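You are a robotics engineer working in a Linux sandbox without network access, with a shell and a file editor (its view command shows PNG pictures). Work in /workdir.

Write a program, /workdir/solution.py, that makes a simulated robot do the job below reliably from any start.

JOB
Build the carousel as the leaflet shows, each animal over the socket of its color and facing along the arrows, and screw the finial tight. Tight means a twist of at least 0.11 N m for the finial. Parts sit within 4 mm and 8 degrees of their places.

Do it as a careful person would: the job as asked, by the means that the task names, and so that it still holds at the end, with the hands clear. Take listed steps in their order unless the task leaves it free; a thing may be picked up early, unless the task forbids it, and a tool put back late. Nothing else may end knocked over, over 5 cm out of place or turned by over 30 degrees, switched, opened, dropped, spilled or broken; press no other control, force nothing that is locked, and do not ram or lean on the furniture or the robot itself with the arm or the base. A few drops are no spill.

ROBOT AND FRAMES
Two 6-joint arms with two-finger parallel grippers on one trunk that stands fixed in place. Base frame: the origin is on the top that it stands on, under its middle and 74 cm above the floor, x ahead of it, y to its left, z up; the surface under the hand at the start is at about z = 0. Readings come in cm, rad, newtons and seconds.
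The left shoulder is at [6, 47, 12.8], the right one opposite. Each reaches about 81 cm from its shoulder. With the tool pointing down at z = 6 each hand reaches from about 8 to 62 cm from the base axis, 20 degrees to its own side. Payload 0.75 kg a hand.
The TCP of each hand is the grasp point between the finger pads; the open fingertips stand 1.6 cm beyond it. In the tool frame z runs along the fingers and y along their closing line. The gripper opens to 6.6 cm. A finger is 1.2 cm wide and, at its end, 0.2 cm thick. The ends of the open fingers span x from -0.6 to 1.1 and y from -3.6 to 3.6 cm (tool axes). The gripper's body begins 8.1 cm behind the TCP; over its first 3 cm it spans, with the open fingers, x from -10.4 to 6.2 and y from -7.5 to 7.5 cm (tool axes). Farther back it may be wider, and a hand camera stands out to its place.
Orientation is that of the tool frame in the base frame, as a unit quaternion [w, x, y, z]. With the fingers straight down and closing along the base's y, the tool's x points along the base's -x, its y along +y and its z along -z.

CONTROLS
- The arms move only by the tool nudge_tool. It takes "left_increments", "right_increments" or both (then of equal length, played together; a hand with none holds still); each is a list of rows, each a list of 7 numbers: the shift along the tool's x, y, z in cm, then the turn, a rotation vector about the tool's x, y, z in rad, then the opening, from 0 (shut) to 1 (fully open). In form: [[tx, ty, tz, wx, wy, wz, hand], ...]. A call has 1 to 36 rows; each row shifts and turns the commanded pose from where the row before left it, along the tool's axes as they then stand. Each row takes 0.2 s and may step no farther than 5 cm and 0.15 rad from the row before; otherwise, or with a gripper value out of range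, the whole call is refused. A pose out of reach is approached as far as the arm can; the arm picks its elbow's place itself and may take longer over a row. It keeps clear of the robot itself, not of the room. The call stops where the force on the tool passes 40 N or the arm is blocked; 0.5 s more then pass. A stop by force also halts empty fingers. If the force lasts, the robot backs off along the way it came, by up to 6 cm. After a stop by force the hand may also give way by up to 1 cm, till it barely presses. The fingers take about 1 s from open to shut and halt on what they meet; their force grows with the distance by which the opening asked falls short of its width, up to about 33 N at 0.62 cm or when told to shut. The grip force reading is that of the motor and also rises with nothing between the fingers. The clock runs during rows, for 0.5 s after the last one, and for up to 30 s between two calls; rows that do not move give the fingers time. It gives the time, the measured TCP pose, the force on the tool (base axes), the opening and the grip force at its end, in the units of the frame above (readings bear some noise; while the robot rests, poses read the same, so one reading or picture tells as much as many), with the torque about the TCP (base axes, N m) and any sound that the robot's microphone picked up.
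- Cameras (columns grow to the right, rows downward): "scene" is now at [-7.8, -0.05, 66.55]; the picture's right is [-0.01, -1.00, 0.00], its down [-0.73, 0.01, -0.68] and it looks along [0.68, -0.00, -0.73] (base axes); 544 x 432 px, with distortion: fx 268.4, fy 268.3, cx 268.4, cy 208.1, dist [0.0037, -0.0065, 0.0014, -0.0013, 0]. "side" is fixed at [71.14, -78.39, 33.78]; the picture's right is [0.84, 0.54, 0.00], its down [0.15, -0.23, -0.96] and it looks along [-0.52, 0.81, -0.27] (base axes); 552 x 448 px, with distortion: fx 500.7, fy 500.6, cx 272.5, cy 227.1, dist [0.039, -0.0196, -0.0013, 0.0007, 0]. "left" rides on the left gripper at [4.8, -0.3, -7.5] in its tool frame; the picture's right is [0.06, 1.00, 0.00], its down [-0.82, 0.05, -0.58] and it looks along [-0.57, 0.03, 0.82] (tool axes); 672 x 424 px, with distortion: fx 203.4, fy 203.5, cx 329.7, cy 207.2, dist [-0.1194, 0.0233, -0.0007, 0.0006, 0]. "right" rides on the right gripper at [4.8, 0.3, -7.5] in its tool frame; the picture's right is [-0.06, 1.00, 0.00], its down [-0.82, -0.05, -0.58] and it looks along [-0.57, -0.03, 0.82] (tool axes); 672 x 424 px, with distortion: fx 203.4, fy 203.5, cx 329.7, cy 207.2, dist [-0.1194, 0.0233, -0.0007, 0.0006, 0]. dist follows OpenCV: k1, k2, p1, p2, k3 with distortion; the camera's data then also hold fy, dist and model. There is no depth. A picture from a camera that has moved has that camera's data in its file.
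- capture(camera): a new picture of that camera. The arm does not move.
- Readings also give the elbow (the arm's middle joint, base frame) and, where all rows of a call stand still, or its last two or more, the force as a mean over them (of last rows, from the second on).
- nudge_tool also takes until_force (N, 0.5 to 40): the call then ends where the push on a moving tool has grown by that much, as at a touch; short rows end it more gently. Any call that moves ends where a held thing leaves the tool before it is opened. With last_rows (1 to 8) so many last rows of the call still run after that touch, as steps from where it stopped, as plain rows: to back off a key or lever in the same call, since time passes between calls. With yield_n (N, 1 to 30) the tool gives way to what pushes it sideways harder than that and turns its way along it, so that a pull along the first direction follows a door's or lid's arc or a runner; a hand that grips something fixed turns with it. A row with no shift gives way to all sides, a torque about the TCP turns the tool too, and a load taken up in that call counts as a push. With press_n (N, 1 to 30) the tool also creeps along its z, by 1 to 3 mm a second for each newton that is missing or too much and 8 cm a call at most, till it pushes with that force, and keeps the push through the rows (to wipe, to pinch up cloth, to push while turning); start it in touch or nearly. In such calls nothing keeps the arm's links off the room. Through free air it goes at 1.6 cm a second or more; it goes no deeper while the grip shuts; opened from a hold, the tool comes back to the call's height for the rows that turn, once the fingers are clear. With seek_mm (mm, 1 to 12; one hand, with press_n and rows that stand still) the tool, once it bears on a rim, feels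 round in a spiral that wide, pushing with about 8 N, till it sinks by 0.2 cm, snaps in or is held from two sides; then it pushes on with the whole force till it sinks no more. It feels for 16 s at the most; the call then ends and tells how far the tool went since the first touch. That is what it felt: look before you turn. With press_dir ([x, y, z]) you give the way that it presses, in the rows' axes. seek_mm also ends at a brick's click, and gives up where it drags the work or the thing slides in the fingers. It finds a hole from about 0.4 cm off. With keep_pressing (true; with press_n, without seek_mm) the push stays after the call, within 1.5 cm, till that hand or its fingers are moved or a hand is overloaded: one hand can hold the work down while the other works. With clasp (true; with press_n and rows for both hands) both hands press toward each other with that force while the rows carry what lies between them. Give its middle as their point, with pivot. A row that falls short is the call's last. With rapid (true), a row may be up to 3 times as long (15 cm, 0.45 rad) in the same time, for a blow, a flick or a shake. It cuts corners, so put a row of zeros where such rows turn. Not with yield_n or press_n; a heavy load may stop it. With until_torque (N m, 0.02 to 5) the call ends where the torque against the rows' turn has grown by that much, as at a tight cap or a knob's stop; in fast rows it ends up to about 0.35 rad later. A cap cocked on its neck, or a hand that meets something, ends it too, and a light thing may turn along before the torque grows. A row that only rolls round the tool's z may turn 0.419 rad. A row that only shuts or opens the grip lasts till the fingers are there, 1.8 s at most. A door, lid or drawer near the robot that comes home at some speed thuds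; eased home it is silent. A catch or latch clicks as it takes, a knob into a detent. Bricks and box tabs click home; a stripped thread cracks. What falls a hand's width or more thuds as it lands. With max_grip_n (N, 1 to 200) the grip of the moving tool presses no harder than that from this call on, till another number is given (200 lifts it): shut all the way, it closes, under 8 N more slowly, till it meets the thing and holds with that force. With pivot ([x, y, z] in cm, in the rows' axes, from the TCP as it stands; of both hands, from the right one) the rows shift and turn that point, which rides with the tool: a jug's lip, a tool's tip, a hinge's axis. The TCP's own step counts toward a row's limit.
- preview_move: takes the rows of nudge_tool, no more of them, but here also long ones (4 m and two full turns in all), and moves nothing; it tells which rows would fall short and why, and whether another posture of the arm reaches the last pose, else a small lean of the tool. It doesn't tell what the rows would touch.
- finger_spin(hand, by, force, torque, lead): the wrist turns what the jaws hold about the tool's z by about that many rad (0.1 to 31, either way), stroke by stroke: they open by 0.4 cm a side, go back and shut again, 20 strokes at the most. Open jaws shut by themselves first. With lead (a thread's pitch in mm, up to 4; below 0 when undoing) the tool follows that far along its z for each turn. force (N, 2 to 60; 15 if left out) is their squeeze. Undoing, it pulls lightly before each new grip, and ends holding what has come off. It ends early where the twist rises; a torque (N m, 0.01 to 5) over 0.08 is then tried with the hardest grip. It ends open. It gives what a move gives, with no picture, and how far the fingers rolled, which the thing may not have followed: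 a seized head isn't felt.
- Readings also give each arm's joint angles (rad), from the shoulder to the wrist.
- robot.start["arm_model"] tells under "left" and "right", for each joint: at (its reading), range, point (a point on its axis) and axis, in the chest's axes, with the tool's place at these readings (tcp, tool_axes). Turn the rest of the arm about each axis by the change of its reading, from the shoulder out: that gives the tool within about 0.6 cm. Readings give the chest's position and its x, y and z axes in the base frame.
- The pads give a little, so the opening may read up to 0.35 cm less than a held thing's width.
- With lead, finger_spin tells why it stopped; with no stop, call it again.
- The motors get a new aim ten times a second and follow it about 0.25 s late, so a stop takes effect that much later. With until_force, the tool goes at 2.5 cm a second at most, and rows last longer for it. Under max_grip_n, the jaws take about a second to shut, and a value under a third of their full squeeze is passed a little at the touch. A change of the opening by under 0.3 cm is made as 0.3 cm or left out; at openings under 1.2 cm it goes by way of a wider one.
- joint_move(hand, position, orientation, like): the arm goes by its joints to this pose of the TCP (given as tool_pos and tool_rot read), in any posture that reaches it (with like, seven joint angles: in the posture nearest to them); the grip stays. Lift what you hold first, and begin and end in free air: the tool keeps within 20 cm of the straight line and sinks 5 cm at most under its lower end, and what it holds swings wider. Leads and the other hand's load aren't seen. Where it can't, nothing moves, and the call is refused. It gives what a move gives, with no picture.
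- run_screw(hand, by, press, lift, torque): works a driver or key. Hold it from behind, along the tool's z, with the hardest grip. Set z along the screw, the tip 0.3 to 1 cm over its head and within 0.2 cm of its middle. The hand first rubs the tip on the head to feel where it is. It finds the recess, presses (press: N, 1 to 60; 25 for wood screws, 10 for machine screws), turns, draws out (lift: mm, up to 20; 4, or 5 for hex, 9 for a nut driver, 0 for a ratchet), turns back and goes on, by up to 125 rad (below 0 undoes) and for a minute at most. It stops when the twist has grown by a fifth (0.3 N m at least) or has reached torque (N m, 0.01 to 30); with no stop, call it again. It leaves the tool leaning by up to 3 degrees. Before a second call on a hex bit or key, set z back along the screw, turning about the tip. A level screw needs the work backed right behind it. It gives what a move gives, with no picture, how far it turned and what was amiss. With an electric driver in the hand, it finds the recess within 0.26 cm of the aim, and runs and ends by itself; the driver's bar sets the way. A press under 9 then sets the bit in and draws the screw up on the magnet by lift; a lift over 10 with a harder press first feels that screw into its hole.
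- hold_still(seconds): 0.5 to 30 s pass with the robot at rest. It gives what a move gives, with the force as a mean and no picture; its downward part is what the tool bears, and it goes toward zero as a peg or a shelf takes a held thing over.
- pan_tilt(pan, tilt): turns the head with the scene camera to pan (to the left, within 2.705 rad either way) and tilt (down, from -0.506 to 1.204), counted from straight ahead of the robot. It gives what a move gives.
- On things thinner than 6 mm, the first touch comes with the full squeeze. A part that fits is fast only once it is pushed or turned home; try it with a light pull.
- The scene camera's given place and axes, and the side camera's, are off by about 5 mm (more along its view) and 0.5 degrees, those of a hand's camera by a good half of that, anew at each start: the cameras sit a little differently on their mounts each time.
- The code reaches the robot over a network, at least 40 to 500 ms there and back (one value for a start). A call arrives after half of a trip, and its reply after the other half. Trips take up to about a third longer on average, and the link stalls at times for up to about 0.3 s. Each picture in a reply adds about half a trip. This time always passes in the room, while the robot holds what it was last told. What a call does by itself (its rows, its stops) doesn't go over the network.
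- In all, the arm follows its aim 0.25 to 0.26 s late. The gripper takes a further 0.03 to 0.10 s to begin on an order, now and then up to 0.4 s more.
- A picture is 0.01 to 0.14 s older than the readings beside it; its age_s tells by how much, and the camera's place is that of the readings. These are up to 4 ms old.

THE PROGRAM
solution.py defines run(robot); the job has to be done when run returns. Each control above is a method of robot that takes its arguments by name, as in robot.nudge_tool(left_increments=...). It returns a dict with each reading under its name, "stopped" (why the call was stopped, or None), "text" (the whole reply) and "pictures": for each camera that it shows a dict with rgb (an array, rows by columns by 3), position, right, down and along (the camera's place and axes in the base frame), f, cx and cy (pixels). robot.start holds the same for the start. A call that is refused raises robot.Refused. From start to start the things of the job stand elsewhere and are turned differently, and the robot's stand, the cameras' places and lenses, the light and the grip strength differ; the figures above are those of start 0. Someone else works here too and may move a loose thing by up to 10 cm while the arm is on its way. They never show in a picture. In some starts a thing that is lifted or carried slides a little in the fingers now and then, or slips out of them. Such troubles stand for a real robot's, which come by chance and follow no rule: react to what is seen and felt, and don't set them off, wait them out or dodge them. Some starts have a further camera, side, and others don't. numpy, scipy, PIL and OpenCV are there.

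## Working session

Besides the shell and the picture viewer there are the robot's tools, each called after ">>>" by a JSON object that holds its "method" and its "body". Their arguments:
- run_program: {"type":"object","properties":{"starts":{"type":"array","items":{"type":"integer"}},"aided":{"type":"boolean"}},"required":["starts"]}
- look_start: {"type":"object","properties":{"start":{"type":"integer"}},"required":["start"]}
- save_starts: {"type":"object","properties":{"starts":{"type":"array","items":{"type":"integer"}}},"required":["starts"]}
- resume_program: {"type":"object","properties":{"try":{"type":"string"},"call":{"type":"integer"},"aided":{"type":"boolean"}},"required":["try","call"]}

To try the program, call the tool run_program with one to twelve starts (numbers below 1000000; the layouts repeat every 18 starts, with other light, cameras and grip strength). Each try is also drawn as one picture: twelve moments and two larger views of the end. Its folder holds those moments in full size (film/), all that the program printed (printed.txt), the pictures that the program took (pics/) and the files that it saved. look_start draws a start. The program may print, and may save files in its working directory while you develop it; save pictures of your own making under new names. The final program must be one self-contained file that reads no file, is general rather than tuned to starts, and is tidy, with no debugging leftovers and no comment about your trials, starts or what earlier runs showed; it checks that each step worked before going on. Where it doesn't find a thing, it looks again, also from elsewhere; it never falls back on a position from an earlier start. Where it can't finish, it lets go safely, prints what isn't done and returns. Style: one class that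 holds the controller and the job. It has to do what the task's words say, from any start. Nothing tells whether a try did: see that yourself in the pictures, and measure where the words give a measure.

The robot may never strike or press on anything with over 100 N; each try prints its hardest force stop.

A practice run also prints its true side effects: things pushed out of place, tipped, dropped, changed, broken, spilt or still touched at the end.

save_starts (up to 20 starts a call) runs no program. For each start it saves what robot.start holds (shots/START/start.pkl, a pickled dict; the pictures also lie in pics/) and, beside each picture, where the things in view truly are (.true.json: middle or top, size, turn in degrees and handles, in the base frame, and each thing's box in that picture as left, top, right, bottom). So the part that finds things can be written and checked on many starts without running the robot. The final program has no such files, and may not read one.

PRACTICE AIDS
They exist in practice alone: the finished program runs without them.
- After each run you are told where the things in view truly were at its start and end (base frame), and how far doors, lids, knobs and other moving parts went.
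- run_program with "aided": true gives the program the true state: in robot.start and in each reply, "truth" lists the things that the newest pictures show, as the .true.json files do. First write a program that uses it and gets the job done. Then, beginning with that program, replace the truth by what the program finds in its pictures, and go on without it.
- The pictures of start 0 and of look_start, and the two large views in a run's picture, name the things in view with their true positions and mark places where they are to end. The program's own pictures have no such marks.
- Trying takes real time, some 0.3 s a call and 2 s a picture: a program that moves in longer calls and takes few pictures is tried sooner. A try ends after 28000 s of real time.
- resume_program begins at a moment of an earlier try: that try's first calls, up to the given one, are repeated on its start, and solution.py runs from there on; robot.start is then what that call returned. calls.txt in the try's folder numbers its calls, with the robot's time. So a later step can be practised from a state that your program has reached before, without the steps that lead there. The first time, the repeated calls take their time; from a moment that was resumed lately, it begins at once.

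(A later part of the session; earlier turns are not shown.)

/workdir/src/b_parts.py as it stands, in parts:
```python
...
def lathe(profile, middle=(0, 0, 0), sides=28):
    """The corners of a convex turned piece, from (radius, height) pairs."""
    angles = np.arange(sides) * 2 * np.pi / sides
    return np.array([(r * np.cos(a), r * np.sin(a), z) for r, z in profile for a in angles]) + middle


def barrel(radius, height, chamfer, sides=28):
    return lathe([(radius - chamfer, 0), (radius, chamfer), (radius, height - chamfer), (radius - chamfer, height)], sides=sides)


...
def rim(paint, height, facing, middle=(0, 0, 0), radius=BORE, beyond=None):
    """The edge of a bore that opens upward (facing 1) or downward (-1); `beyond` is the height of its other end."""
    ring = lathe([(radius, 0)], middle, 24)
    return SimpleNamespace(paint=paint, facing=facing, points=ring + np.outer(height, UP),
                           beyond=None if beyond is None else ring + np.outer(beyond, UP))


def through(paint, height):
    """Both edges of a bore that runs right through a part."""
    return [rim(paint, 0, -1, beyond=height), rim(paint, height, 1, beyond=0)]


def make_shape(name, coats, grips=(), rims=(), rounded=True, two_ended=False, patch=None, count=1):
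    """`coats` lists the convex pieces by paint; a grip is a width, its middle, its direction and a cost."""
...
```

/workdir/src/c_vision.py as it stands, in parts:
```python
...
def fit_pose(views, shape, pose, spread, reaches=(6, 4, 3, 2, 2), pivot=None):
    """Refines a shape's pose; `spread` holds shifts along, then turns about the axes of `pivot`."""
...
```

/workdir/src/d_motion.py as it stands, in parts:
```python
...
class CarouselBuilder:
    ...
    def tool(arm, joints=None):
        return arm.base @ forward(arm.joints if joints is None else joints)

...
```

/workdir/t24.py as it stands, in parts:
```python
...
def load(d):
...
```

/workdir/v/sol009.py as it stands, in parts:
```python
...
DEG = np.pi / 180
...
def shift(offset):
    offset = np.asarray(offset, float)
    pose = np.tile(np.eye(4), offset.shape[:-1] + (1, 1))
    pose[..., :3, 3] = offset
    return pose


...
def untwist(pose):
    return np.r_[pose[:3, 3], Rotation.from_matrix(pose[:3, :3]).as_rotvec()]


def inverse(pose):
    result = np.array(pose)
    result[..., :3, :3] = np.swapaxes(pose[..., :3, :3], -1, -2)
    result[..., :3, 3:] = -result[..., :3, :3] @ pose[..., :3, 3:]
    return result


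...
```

View /workdir/v/a.png

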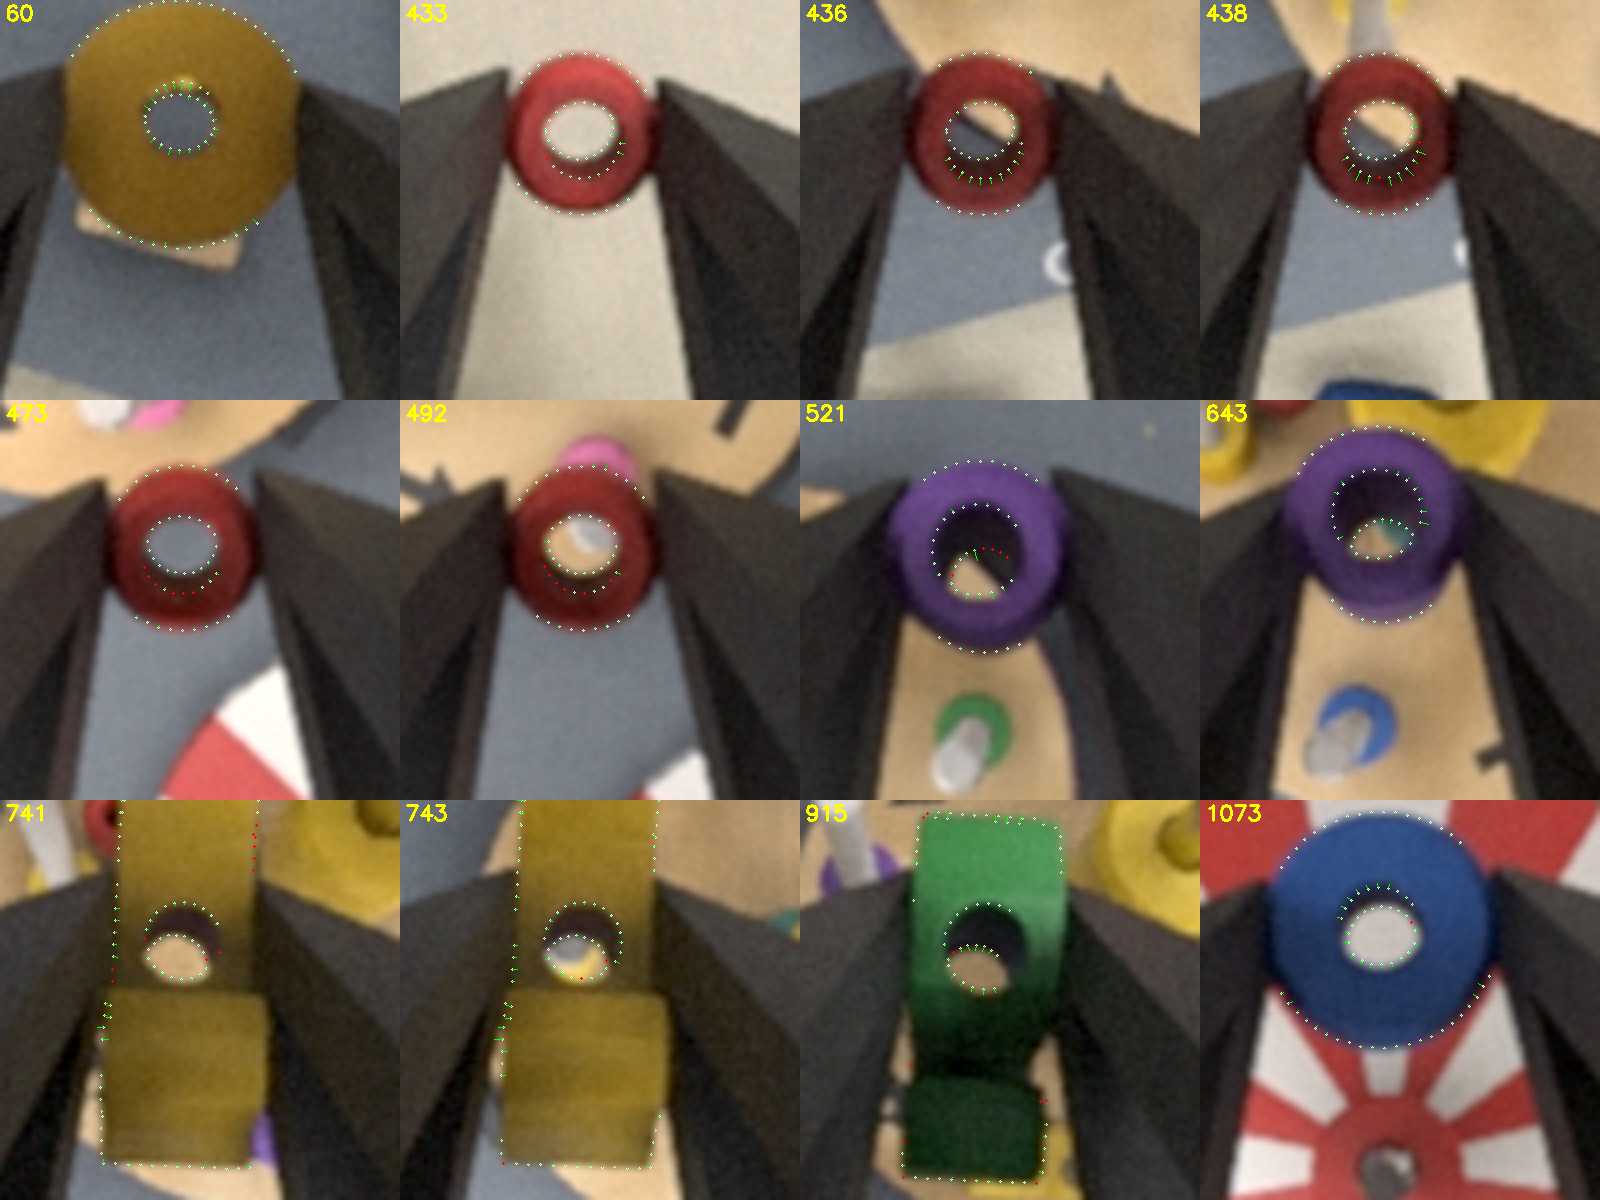

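```bash
cd /workdir && cat > t36.py <<'EOF'
from t24 import *; from dbg import *; from solution import *; import solution as S
V4=load('012_start4'); V9=load('012_start9')
def test(views,mk,label):
    out=[]
    for v in views:
        sh=mk(); pads=v.tool@shift([0.35,0,1]); P=v.tool@v.arm.hold
        Q,s=fit_pose([v],sh,P,[0.15,0.05,0.1,0.01,0.04,0.01],(8,5,3,2,2),pads); d=untwist(inverse(pads)@Q@inverse(P)@pads)
        out.append((d[4]/DEG,d[2]*10,s))
    o=np.array(out); print(label,'pivot',o[:,0].round(1),'z',o[:,1].round(1),'share %.3f'%o[:,2].mean())
def prof(r,h,c,n=4): 
    a=np.linspace(0,np.pi/2,n); low=[(r-c+c*np.sin(t),c-c*np.cos(t)) for t in a]; return lathe(low+[(x,h-z) for x,z in low])
for bore in (0.43,0.45,0.47,0.49):
    S.BORE=bore; S.rim.__defaults__=((0,0,0),bore,None)
    for r,c in ((0.95,0.2),(0.95,0.35),(0.95,0.45),(0.92,0.35)):
        test([V4[433],V4[471],V9[323],V9[365]],lambda:make_shape('b',{'red':[prof(r,1.2,c)]},rims=through('red',1.2)),'bead %.2f %.2f %.2f'%(bore,r,c))
    for h in (0.4,0.3): test([V4[60],V9[58]],lambda:make_shape('b',{'brass':[barrel(1.6,h,0.04)]},rims=through('brass',h)),'washer %.2f %.1f'%(bore,h))
    test([V4[519],V4[640],V9[397],V9[428]],lambda:make_shape('b',{'purple':[barrel(.95,2.8,0.2)]},rims=through('purple',2.8)),'long %.2f'%(bore))
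    test([V4[1071]],lambda:make_shape('b',{'blue':[barrel(1.4,1.2,0.2)]},rims=through('blue',1.2)),'ring %.2f'%(bore))
EOF
python3 t36.py
```

```text
bead 0.43 0.95 0.20 pivot [-2.8 -3.  -2.7 -2.9] z [-0.1 -0.3 -0.2 -0.5] share 0.841
bead 0.43 0.95 0.35 pivot [-2.7 -2.6 -2.9 -3. ] z [-0.9 -1.1 -0.7 -0.9] share 0.848
bead 0.43 0.95 0.45 pivot [-2.9 -2.7 -3.  -3.2] z [-1.2 -1.4 -0.7 -0.9] share 0.805
bead 0.43 0.92 0.35 pivot [-2.5 -2.3 -2.2 -2.4] z [-1.5 -1.7 -1.  -1.2] share 0.731
washer 0.43 0.4 pivot [-1.   0.2] z [ 1.  -0.4] share 0.640
washer 0.43 0.3 pivot [-0.7  1.3] z [ 1.2 -1. ] share 0.663
long 0.43 pivot [ 0.5  1.3  1.7 -0.3] z [-0.6 -0.1 -0.1 -0.6] share 0.772
ring 0.43 pivot [2.6] z [-0.6] share 0.861
bead 0.45 0.95 0.20 pivot [-2.2 -2.1 -2.  -2.1] z [ 0.2 -0.   0.2 -0.3] share 0.880
bead 0.45 0.95 0.35 pivot [-2.  -1.9 -1.9 -2. ] z [-0.6 -0.8 -0.4 -0.8] share 0.863
bead 0.45 0.95 0.45 pivot [-2.  -1.9 -2.1 -2.1] z [-0.8 -1.  -0.2 -0.8] share 0.808
bead 0.45 0.92 0.35 pivot [-1.5 -1.5 -1.4 -1.5] z [-1.2 -1.3 -0.6 -1. ] share 0.740
washer 0.45 0.4 pivot [-1.3  0.6] z [ 1.3 -0.3] share 0.683
washer 0.45 0.3 pivot [-1.6  1.5] z [ 1.5 -0.9] share 0.748
long 0.45 pivot [ 0.5  0.8  1.5 -0.1] z [-0.6  0.3 -0.2 -0.4] share 0.864
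ring 0.45 pivot [1.9] z [-0.6] share 0.920
bead 0.47 0.95 0.20 pivot [-1.1 -1.2 -0.8 -0.9] z [ 0.5  0.4  0.4 -0. ] share 0.871
bead 0.47 0.95 0.35 pivot [-0.6 -0.6 -0.3 -0.6] z [-0.4 -0.4 -0.3 -0.6] share 0.842
bead 0.47 0.95 0.45 pivot [-0.6 -0.4 -0.5 -0.6] z [-0.6 -0.8 -0.1 -0.7] share 0.774
bead 0.47 0.92 0.35 pivot [-0.3 -0.1 -0.  -0.3] z [-0.9 -1.1 -0.5 -1. ] share 0.716
washer 0.47 0.4 pivot [-2.1  0.7] z [ 1.7 -0.3] share 0.716
washer 0.47 0.3 pivot [-2.4  1.5] z [ 1.9 -0.9] share 0.790
long 0.47 pivot [0.5 0.3 1.1 0.3] z [-0.8  0.8  0.  -0.1] share 0.896
ring 0.47 pivot [0.7] z [-0.4] share 0.916
bead 0.49 0.95 0.20 pivot [0.  0.1 0.7 0.3] z [0.8 0.7 0.8 0.3] share 0.817
bead 0.49 0.95 0.35 pivot [0.9 0.8 1.3 0.9] z [-0.3 -0.2 -0.2 -0.4] share 0.793
bead 0.49 0.95 0.45 pivot [0.9 0.8 1.1 1. ] z [-0.6 -0.5 -0.1 -0.5] share 0.720
bead 0.49 0.92 0.35 pivot [1.2 1.  1.5 1.3] z [-0.9 -0.7 -0.5 -0.8] share 0.677
washer 0.49 0.4 pivot [-2.7  0.4] z [ 1.8 -0.4] share 0.725
washer 0.49 0.3 pivot [-3.1  1. ] z [ 2.1 -0.9] share 0.774
long 0.49 pivot [ 0.4 -0.1  0.6  0.9] z [-0.6  1.1  0.4  0.3] share 0.859
ring 0.49 pivot [-0.2] z [-0.2] share 0.860
```

```bash
cd /workdir && wc src/*.py dev/*.py && cat src/a_geom.py src/b_parts.py
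```

```text
   131    589   4366 src/a_geom.py
   218   1747  13278 src/b_parts.py
   374   2528  19111 src/c_vision.py
   313   2023  17794 src/d_motion.py
   147   1049   8974 src/e_find.py
   130   1074   8935 src/f_plan.py
   189   1245  10780 src/g_work.py
    32     89   1662 dev/base0.py
    10     52    421 dev/e1.py
    25    226   1615 dev/e10.py
    20    191   1344 dev/e11.py
    24    245   1786 dev/e12.py
    19    185   1310 dev/e13.py
    17     95    835 dev/e2.py
    42    502   3435 dev/e3.py
    17    145    905 dev/e4.py
    20    112    888 dev/e5.py
    35    227   1863 dev/e6.py
    29    253   1936 dev/e7.py
    39    309   2450 dev/e8.py
    23    251   1828 dev/e9.py
     9     26    412 dev/guard.py
    39    275   2199 dev/harness.py
    42    104   2316 dev/kin.py
    23    328   2111 dev/trace.py
    52    123   3199 dev/vis0.py
  2019  13993 115753 total
"""Builds the toy carousel with two arms, guided by the head and hand cameras.

Lengths are in cm and angles in rad. Poses are 4x4 matrices, alone or in stacks.
"""
from functools import cache
from itertools import product
from types import SimpleNamespace

import cv2
import numpy as np
from scipy.optimize import least_squares
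from scipy.spatial import ConvexHull
from scipy.spatial.transform import Rotation

# ------------------------------------------------------------------ geometry

X, Y, Z = 0, 1, 2
DEG = np.pi / 180
UP = np.array([0.0, 0.0, 1.0])


def turn(axis, angle):
    angle = np.asarray(angle, float)
    pose = np.tile(np.eye(4), angle.shape + (1, 1))
    i, j = (axis + 1) % 3, (axis + 2) % 3
    pose[..., i, i] = pose[..., j, j] = np.cos(angle)
    pose[..., j, i] = np.sin(angle)
    pose[..., i, j] = -np.sin(angle)
    return pose


def shift(offset):
    offset = np.asarray(offset, float)
    pose = np.tile(np.eye(4), offset.shape[:-1] + (1, 1))
    pose[..., :3, 3] = offset
    return pose


def twist(step):
    """The pose given by a shift and a rotation vector."""
    pose = shift(step[:3])
    pose[:3, :3] = Rotation.from_rotvec(step[3:6]).as_matrix()
    return pose


def untwist(pose):
    return np.r_[pose[:3, 3], Rotation.from_matrix(pose[:3, :3]).as_rotvec()]


def inverse(pose):
    result = np.array(pose)
    result[..., :3, :3] = np.swapaxes(pose[..., :3, :3], -1, -2)
    result[..., :3, 3:] = -result[..., :3, :3] @ pose[..., :3, 3:]
    return result


def carry(pose, points):
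    return np.asarray(points, float) @ np.swapaxes(pose[..., :3, :3], -1, -2) + pose[..., None, :3, 3]


def spot_of(pose, point):
    return pose[..., :3, :3] @ np.asarray(point, float) + pose[..., :3, 3]


def length(vectors):
    return np.linalg.norm(vectors, axis=-1)


def unit(vectors):
    return vectors / (length(vectors)[..., None] + 1e-12)


def wrap(angle):
    return (angle + np.pi) % (2 * np.pi) - np.pi


def heading(vector):
    return np.arctan2(vector[..., 1], vector[..., 0])


def lean_of(pose):
    return np.arccos(np.clip(pose[..., 2, 2], -1, 1))


def aim(azimuth, tilt, roll=np.pi):
    """A tool pointing down, then tilted toward an azimuth. At roll pi the camera is on top."""
    return turn(Z, azimuth) @ turn(Y, np.pi - np.asarray(tilt)) @ turn(Z, roll)


# ---------------------------------------------------------------- kinematics

UPPER_ARM, FOREARM, HAND = (5.955, 0, 30), 30.0, 19.99
UPPER_LENGTH, UPPER_BEND = np.hypot(5.955, 30), np.arctan2(5.955, 30)
LOWEST = np.array([-3.05, -1.81, 0.035, -3.05, 0.12, -3.05])
HIGHEST = np.array([3.05, 1.22, 3.1, 3.05, 2.199, 3.05])
WRIST_REACH = 60.0
CAMERA_MOUNT = {"left": shift([4.75, -0.28, -7.54]) @ turn(Z, -3.46 * DEG) @ turn(Y, -35 * DEG) @ turn(Z, 90 * DEG),
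                "right": shift([4.75, 0.28, -7.54]) @ turn(Z, 3.46 * DEG) @ turn(Y, -35 * DEG) @ turn(Z, 90 * DEG)}


def forward(joints):
    """The tool's pose, counted from the shoulder."""
    q = np.moveaxis(joints, -1, 0)
    return (turn(Z, q[0]) @ turn(Y, q[1]) @ shift(UPPER_ARM) @ turn(Y, q[2]) @ shift(FOREARM * UP)
            @ turn(Z, q[3]) @ turn(Y, q[4]) @ turn(Z, q[5]) @ shift(HAND * UP))


def bend(radius, height):
    """Shoulder and elbow angles that bring the wrist to a radius and a height."""
    cosine = (radius ** 2 + height ** 2 - UPPER_LENGTH ** 2 - FOREARM ** 2) / (2 * UPPER_LENGTH * FOREARM)
    elbow = np.arccos(np.clip(cosine, -1, 1))
    inner = np.arctan2(FOREARM * np.sin(elbow), UPPER_LENGTH + FOREARM * np.cos(elbow))
    return np.arctan2(radius, height) - inner - UPPER_BEND, elbow + UPPER_BEND


def unbend(joints):
    """The wrist's radius and height."""
    upper, fore = joints[..., 1] + UPPER_BEND, joints[..., 1] + joints[..., 2]
    return UPPER_LENGTH * np.sin(upper) + FOREARM * np.sin(fore), UPPER_LENGTH * np.cos(upper) + FOREARM * np.cos(fore)


def backward(pose):
    """Joint angles for a tool pose counted from the shoulder; a pose out of reach stretches the arm."""
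    wrist = spot_of(pose, -HAND * UP)
    waist = heading(wrist)
    shoulder, elbow = bend(length(wrist[..., :2]), wrist[..., 2])
    rest = inverse(turn(Z, waist) @ turn(Y, shoulder + elbow)) @ pose
    return np.stack([waist, shoulder, elbow, heading(rest[..., :3, 2]), lean_of(rest),
                     np.arctan2(rest[..., 2, 1], -rest[..., 2, 0])], -1)


# ------------------------------------------------------------------- the kit
# The world's origin lies on the table under the mast, with the axes of the work board.
# A part's origin is the lower end of its bore, with z along the bore and x toward an animal's nose.

BOARD_TOP, BASE_TOP, MAST_TOP = 1.2, 3.4, 20.3
SOCKET_CIRCLE, SOCKET_FLOOR, SOCKET_TOP, BORE = 5.8, 0.8, 2.2, 0.45
SOCKET_PAINTS = ("blue", "pink", "green", "yellow")


def lathe(profile, middle=(0, 0, 0), sides=28):
    """The corners of a convex turned piece, from (radius, height) pairs."""
    angles = np.arange(sides) * 2 * np.pi / sides
    return np.array([(r * np.cos(a), r * np.sin(a), z) for r, z in profile for a in angles]) + middle


def barrel(radius, height, chamfer, sides=28):
    return lathe([(radius - chamfer, 0), (radius, chamfer), (radius, height - chamfer), (radius - chamfer, height)], sides=sides)


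def slab(profile, thickness=1.6):
    return np.array([(x, y, z) for x, z in profile for y in (-thickness / 2, thickness / 2)])


def block(low, high):
    return np.array(list(product(*zip(low, high))), float)


def solid(corners, rounded=False, pose=np.eye(4)):
    """The box or upright cylinder around some corners, for keeping clear of them."""
    low, high = corners.min(0), corners.max(0)
    return SimpleNamespace(pose=pose @ shift((low + high) / 2), half=(high - low) / 2, rounded=rounded)


def rim(paint, height, facing, middle=(0, 0, 0), radius=BORE, beyond=None):
    """The edge of a bore that opens upward (facing 1) or downward (-1); `beyond` is the height of its other end."""
    ring = lathe([(radius, 0)], middle, 24)
    return SimpleNamespace(paint=paint, facing=facing, points=ring + np.outer(height, UP),
                           beyond=None if beyond is None else ring + np.outer(beyond, UP))


def through(paint, height):
    """Both edges of a bore that runs right through a part."""
    return [rim(paint, 0, -1, beyond=height), rim(paint, height, 1, beyond=0)]


def make_shape(name, coats, grips=(), rims=(), rounded=True, two_ended=False, patch=None, count=1):
    """`coats` lists the convex pieces by paint; a grip is a width, its middle, its direction and a cost."""
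    pieces = [piece for coat in coats.values() for piece in coat]
    corners = np.concatenate(pieces)
    return SimpleNamespace(name=name, count=count, area=ConvexHull(corners).area / 4 if grips else 0,
                           coats=coats, patch=patch or next(iter(coats)), pieces=pieces, corners=corners,
                           middle=(corners.min(0) + corners.max(0)) / 2, height=corners[:, 2].max(),
                           radius=length(corners[:, :2]).max(), grips=grips, rims=rims, rounded=rounded,
                           two_ended=two_ended)


def across(width, heights):
    """Grips across the bore, the better the earlier."""
    return [(width, (0, 0, height), np.eye(4), 0.15 * k) for k, height in enumerate(heights)]


def spool(name, paint, radius, height, chamfer, heights, **traits):
    return make_shape(name, {paint: [barrel(radius, height, chamfer)]}, across(2 * radius, heights),
                      through(paint, height), two_ended=True, **traits)


def animal(name, paint, profile, pieces, ends):
    """A figure sawn to a profile; `ends` are pairs of profile points by which it can be taken while it lies flat."""
    profile, grips = np.array(profile), across(1.6, (1.5, 2.0))
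    for first, second in np.array(ends):
        (x, z), (dx, dz) = (first + second) / 2, second - first
        grips.append((np.hypot(dx, dz), (x, 0, z), turn(Y, -np.arctan2(dz, dx)) @ turn(Z, np.pi / 2), 2.5))
    back = profile[(np.abs(profile[:, 0]) < 1.3) & (profile[:, 1] > 2) & (profile[:, 1] < 3.1)]
    top = np.interp(lathe([(BORE, 0)], sides=24)[:, 0], *back[back[:, 0].argsort()].T)
    return make_shape(name, {paint: [slab(profile[list(piece)]) for piece in pieces]}, grips,
                      through(paint, top), rounded=False)


def socket_spot(paint):
    return spot_of(turn(Z, SOCKET_PAINTS.index(paint) * np.pi / 2), (SOCKET_CIRCLE, 0, 0))


BOARD = make_shape("board", {"board": [block((-12, -42, BOARD_TOP), (19, 42, BOARD_TOP))]})
BASE = make_shape("base", {"purple": [lathe([(8.5, BOARD_TOP), (8.5, 2.6), (1.6, BASE_TOP)], sides=64)]})
MAST = make_shape("mast", {"steel": [lathe([(0.4, BASE_TOP), (0.4, 19.6), (0.3, MAST_TOP)])]})
WASHER = spool("washer", "brass", 1.6, 0.4, 0.04, (0.2,), patch="yellow")
PLATFORM = make_shape("platform", {"wood": [barrel(8.2, SOCKET_FLOOR, 0.1, 64), lathe([(1.4, SOCKET_FLOOR), (1.4, 3.0)])],
                                   **{paint: [lathe([(1.0, SOCKET_FLOOR), (1.0, SOCKET_TOP)], socket_spot(paint))]
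                                      for paint in SOCKET_PAINTS}}, across(2.8, (2.1,)),
                      [*through("wood", 3.0), *(rim(paint, SOCKET_TOP, 1, socket_spot(paint), 0.42) for paint in SOCKET_PAINTS)])
SOCKETS = {paint: make_shape("socket", {paint: [lathe([(1.0, SOCKET_FLOOR), (1.0, SOCKET_TOP)])]},
                             rims=[rim(paint, SOCKET_TOP, 1, radius=0.42)]) for paint in SOCKET_PAINTS}
TEAL_DRUM = spool("teal drum", "teal", 1.5, 3.6, 0.15, (1.8, 2.6, 1.0))
YELLOW_DRUM = spool("yellow drum", "yellow", 1.5, 3.6, 0.15, (1.8, 2.6, 1.0))
POLE = make_shape("pole", {"white": [barrel(0.4, 9.2, 0.1)]}, across(0.8, (6.0, 7.5, 4.6)), two_ended=True, count=4)
SHORT_BEAD = spool("short bead", "red", 0.95, 1.2, 0.2, (0.6, 0.85), count=2)
LONG_BEAD = spool("long bead", "purple", 0.95, 2.8, 0.2, (1.4, 2.0), count=2)
CANOPY = make_shape("canopy", {"striped": [lathe([(8.8, 0), (8.8, 0.85), (1.3, 2.6)], sides=48)],
                               "red": [lathe([(1.3, 2.6), (1.3, 4.2)])]},
                    across(2.6, (3.5, 3.8)), through("red", 4.2), patch="red")
RING = spool("crown ring", "blue", 1.4, 1.2, 0.2, (0.6, 0.85))
FINIAL = make_shape("finial", {"orange": [lathe([(0.92, 0), (1.33, 0.35), (1.45, 1.0), (1.46, 1.5), (1.32, 2.0),
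                                                 (1.04, 2.4), (0.65, 2.65), (0.2, 2.8)])]},
                    across(2.9, (1.3,)), [rim("orange", 0, -1, radius=0.43)])
RABBIT = animal("rabbit", "pink",
                [(-1.8, 0), (1.55, 0), (1.7, 1.3), (2.45, 1.55), (2.5, 2.0), (2.2, 2.35), (1.9, 2.65), (1.55, 3.8), (1.1, 3.8),
                 (1.0, 2.65), (0.6, 2.2), (-0.8, 2.35), (-1.65, 1.75), (-2.1, 1.2), (-2.6, 1.1), (-2.6, 0.6), (-2.05, 0.5)],
                [(0, 1, 2, 10, 11, 12, 13, 16), (2, 3, 4, 5, 6, 9, 10), (6, 7, 8, 9), (13, 14, 15, 16)],
                [((-2.6, 1.3), (2.5, 1.3)), ((-0.3, 0), (-0.3, 2.35))])
DUCK = animal("duck", "yellow",
              [(-1.6, 0), (1.4, 0), (2.1, 0.65), (2.05, 1.45), (1.65, 2.05), (2.05, 2.55), (2.55, 2.75), (2.05, 3.1), (1.85, 3.5),
               (1.2, 3.7), (0.7, 3.3), (0.75, 2.15), (-1.25, 2.1), (-2.3, 2.5), (-2.55, 2.5), (-2.35, 0.8)],
              [(0, 1, 2, 3, 4, 11, 12, 15), (4, 5, 7, 8, 9, 10, 11), (5, 6, 7), (12, 13, 14, 15)],
              [((-2.55, 2.4), (2.55, 2.4)), ((-0.4, 0), (-0.4, 2.15))])
WHALE = animal("whale", "blue",
               [(-1.0, 0), (1.95, 0), (2.6, 0.6), (2.55, 1.75), (1.95, 2.55), (0.8, 2.75), (-0.65, 2.25), (-1.4, 1.6), (-1.75, 2.05),
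                (-1.4, 2.9), (-2.05, 2.8), (-2.55, 3.0), (-2.45, 2.05), (-2.05, 0.65)],
               [(0, 1, 2, 3, 4, 5, 6, 7, 13), (7, 8, 12, 13), (8, 10, 11, 12), (8, 9, 10)],
               [((-2.55, 1.8), (2.6, 1.8)), ((0.9, 0), (0.9, 2.75))])
SNAIL = animal("snail", "green",
               [(-2.35, 0), (1.85, 0), (2.25, 0.45), (2.25, 1.6), (2.65, 1.95), (2.45, 2.45), (1.7, 2.55), (1.45, 2.05), (1.5, 1.05),
                (1.2, 0.85), (1.0, 2.1), (0.4, 2.9), (-0.5, 3.05), (-1.45, 2.55), (-1.8, 1.55), (-1.65, 0.45)],
               [(9, 10, 11, 12, 13, 14, 15), (0, 1, 2, 8, 9, 15), (2, 3, 7, 8), (3, 4, 5, 6, 7)],
               [((-1.8, 1.8), (2.65, 1.8)), ((-0.3, 0), (-0.3, 3.05))])
SMALL_PARTS = (WASHER, TEAL_DRUM, YELLOW_DRUM, SHORT_BEAD, LONG_BEAD, RABBIT, DUCK, SNAIL, WHALE, RING, FINIAL)
PARTS = (*SMALL_PARTS, PLATFORM, CANOPY, POLE)
LEAFLET = carry(shift([20.8, 0, 0]) @ turn(Y, -60 * DEG), block((0, -21, -0.5), (30, 22, 0)))
WASHER_SPOT = (-8.5, 12.5, 2.0)
RACK_SPOTS = [(x, 36.5, BOARD_TOP) for x in (-5.5, 0.5, 6.5, 12.5)]
FLOORS = [solid(block((-99, -99, -9), (99, 99, 0))), solid(block((-12, -42, -1), (19, 42, BOARD_TOP)))]
FIXTURES = [solid(BASE.corners, True), solid(MAST.corners, True),
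            solid(block((-7.6, 35.3, 0), (14.6, 37.7, 3.2))), solid(block((-9.1, 10.2, 0), (-7.9, 14.8, 2.0))),
            solid(block((0, -21, -0.5), (30, 22, 0)), pose=shift([20.8, 0, 0]) @ turn(Y, -60 * DEG)),
            *(solid(block((8.3, -2, 0), (9.6, 2, 2.2)), pose=turn(Z, k * np.pi / 2 + np.pi / 4)) for k in range(4))]

# ---------------------------------------------------------------- the gripper

# sections of a finger: z, x from and to, y from and to (counted from half the opening)
FINGER = np.array([(-8.0, -2.5, 2.8, 0.7, 3.0), (-6.0, -2.5, 2.8, 0.7, 2.6), (-4.0, -1.9, 2.1, 0.55, 1.8),
                   (-2.0, -1.25, 1.6, 0.3, 1.1), (0.0, -0.6, 1.1, 0.05, 0.4), (1.6, -0.25, 0.9, 0.0, 0.22)])
WIDEST = 6.6


def finger_balls():
    balls = []
    for z in (1.48, 0.9, 0.3, -0.4, -1.2, -2.1, -3.1, -4.2, -5.5, -7.0):
        back, front, inner, outer = (np.interp(z, FINGER[:, 0], FINGER[:, k]) for k in range(1, 5))
        radius = (outer - inner) / 2
        count = 3 if z > 0.5 else 4
        balls += [(x, inner + radius, z, radius) for x in np.linspace(back + radius, front - radius, count)]
    return np.array(balls)


FINGER_BALLS = finger_balls()
BODY_BALLS = np.array([(x, y, -9.8, 2.1) for x in (-1.6, 1.6) for y in np.linspace(-6.1, 6.1, 6)]
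                      + [(4.8, y, z, 1.6) for y in (-0.4, 0.4) for z in (-7.7, -9.5)]
                      + [(x, y, z, 1.6) for x in (-7, -10.1) for y in (-1.1, 1.1) for z in (-10.5, -12.6)]
                      + [(-4.5, 0, -12, 2.5)] + [(0, 0, z, 4.2) for z in (-13, -16.5, -20)])


def hand_balls(opening):
    """Balls (x, y, z, radius) that cover the gripper."""
    finger = FINGER_BALLS + [0, opening / 2, 0, 0]
    return np.concatenate([finger, finger * [1, -1, 1, 1], BODY_BALLS])


def finger_pieces(opening):
    rings = [np.array([(x, y + opening / 2, z) for x in (back, front) for y in (inner, outer)])
             for z, back, front, inner, outer in FINGER]
    return [np.concatenate(pair) * [1, side, 1] for pair in zip(rings, rings[1:]) for side in (1, -1)]


def distance(solids, points, horizon=9.0):
    """How far points are from the solids, up to a horizon."""
    flat = points.reshape(-1, 3)
    nearest = np.full(len(flat), horizon)
    low, high = flat.min(0, initial=np.inf), flat.max(0, initial=-np.inf)
    for body in solids:
        middle, extent = body.pose[:3, 3], np.abs(body.pose[:3, :3]) @ body.half + horizon
        if np.all((middle + extent > low) & (middle - extent < high)):
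            near = np.flatnonzero(np.abs(flat[:, 1] - middle[1]) < extent[1])
            near = near[(np.abs(flat[near, 0] - middle[0]) < extent[0]) & (np.abs(flat[near, 2] - middle[2]) < extent[2])]
            local = np.abs((flat[near] - middle) @ body.pose[:3, :3])
            gaps = np.c_[length(local[:, :2]), local[:, 2]] - body.half[::2] if body.rounded else local - body.half
            nearest[near] = np.minimum(nearest[near], length(np.maximum(gaps, 0)) + np.minimum(gaps.max(1), 0))
    return nearest.reshape(points.shape[:-1])



# points between the pads (x and z of the tool), each with its cost
PINCHES = ((0.35, 1.0, 0.0), (0.3, 0.35, 0.1), (0.35, 1.25, 0.5), (0.05, 1.4, 2.5), (0.6, 1.4, 2.5))
SLACK = 1.3  # how much wider than a part the fingers open


@cache
def holds_of(name):
    """The ways to hold a part: its pose in the tool's frame, the width held, a cost, and a cost for threading it so."""
    shape = next(shape for shape in PARTS if shape.name == name)
    tilts = np.arange(-90, 90, 7.5) * DEG if shape.two_ended else np.arange(-180, 180, 7.5) * DEG
    sides = np.arange(24) * 15 * DEG if shape is PLATFORM else (0,) if shape.rounded else (0, np.pi)
    hulls = [ConvexHull(piece).equations for piece in shape.pieces]
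    found = []
    for (width, middle, way, cost), (x, z, extra), side in product(shape.grips, PINCHES[:5 if shape is WASHER else 3], sides):
        tools, balls = shift(middle) @ way @ aim(side, tilts) @ shift([-x, 0, -z]), hand_balls(width + 0.2)
        points = carry(tools, balls[:, :3])
        gaps = np.min([(points @ hull[:, :3].T + hull[:, 3]).max(2) for hull in hulls], 0) - balls[:, 3]
        for tool in tools[np.all(gaps > np.where(balls[:, 2] < -8, 0.5, 0.0), 1)]:
            slant = np.arccos(unit(spot_of(tool, (4.75, 0, -7.54)))[2]) / DEG
            found.append((inverse(tool), width, cost + extra, ((slant - 10) / 12) ** 2 if slant < 42 else np.inf))
    return SimpleNamespace(**dict(zip(("poses", "widths", "costs", "threading"), map(np.array, zip(*found)))))


def twins(shape):
    """The turns of a part that leave it the same."""
    if not shape.rounded or shape is PLATFORM:
        return np.eye(4)[None]
    spins = turn(Z, np.arange(24) * 15 * DEG)
    return np.r_[spins, shift(shape.height * UP) @ turn(Y, np.pi) @ spins] if shape.two_ended else spins
```

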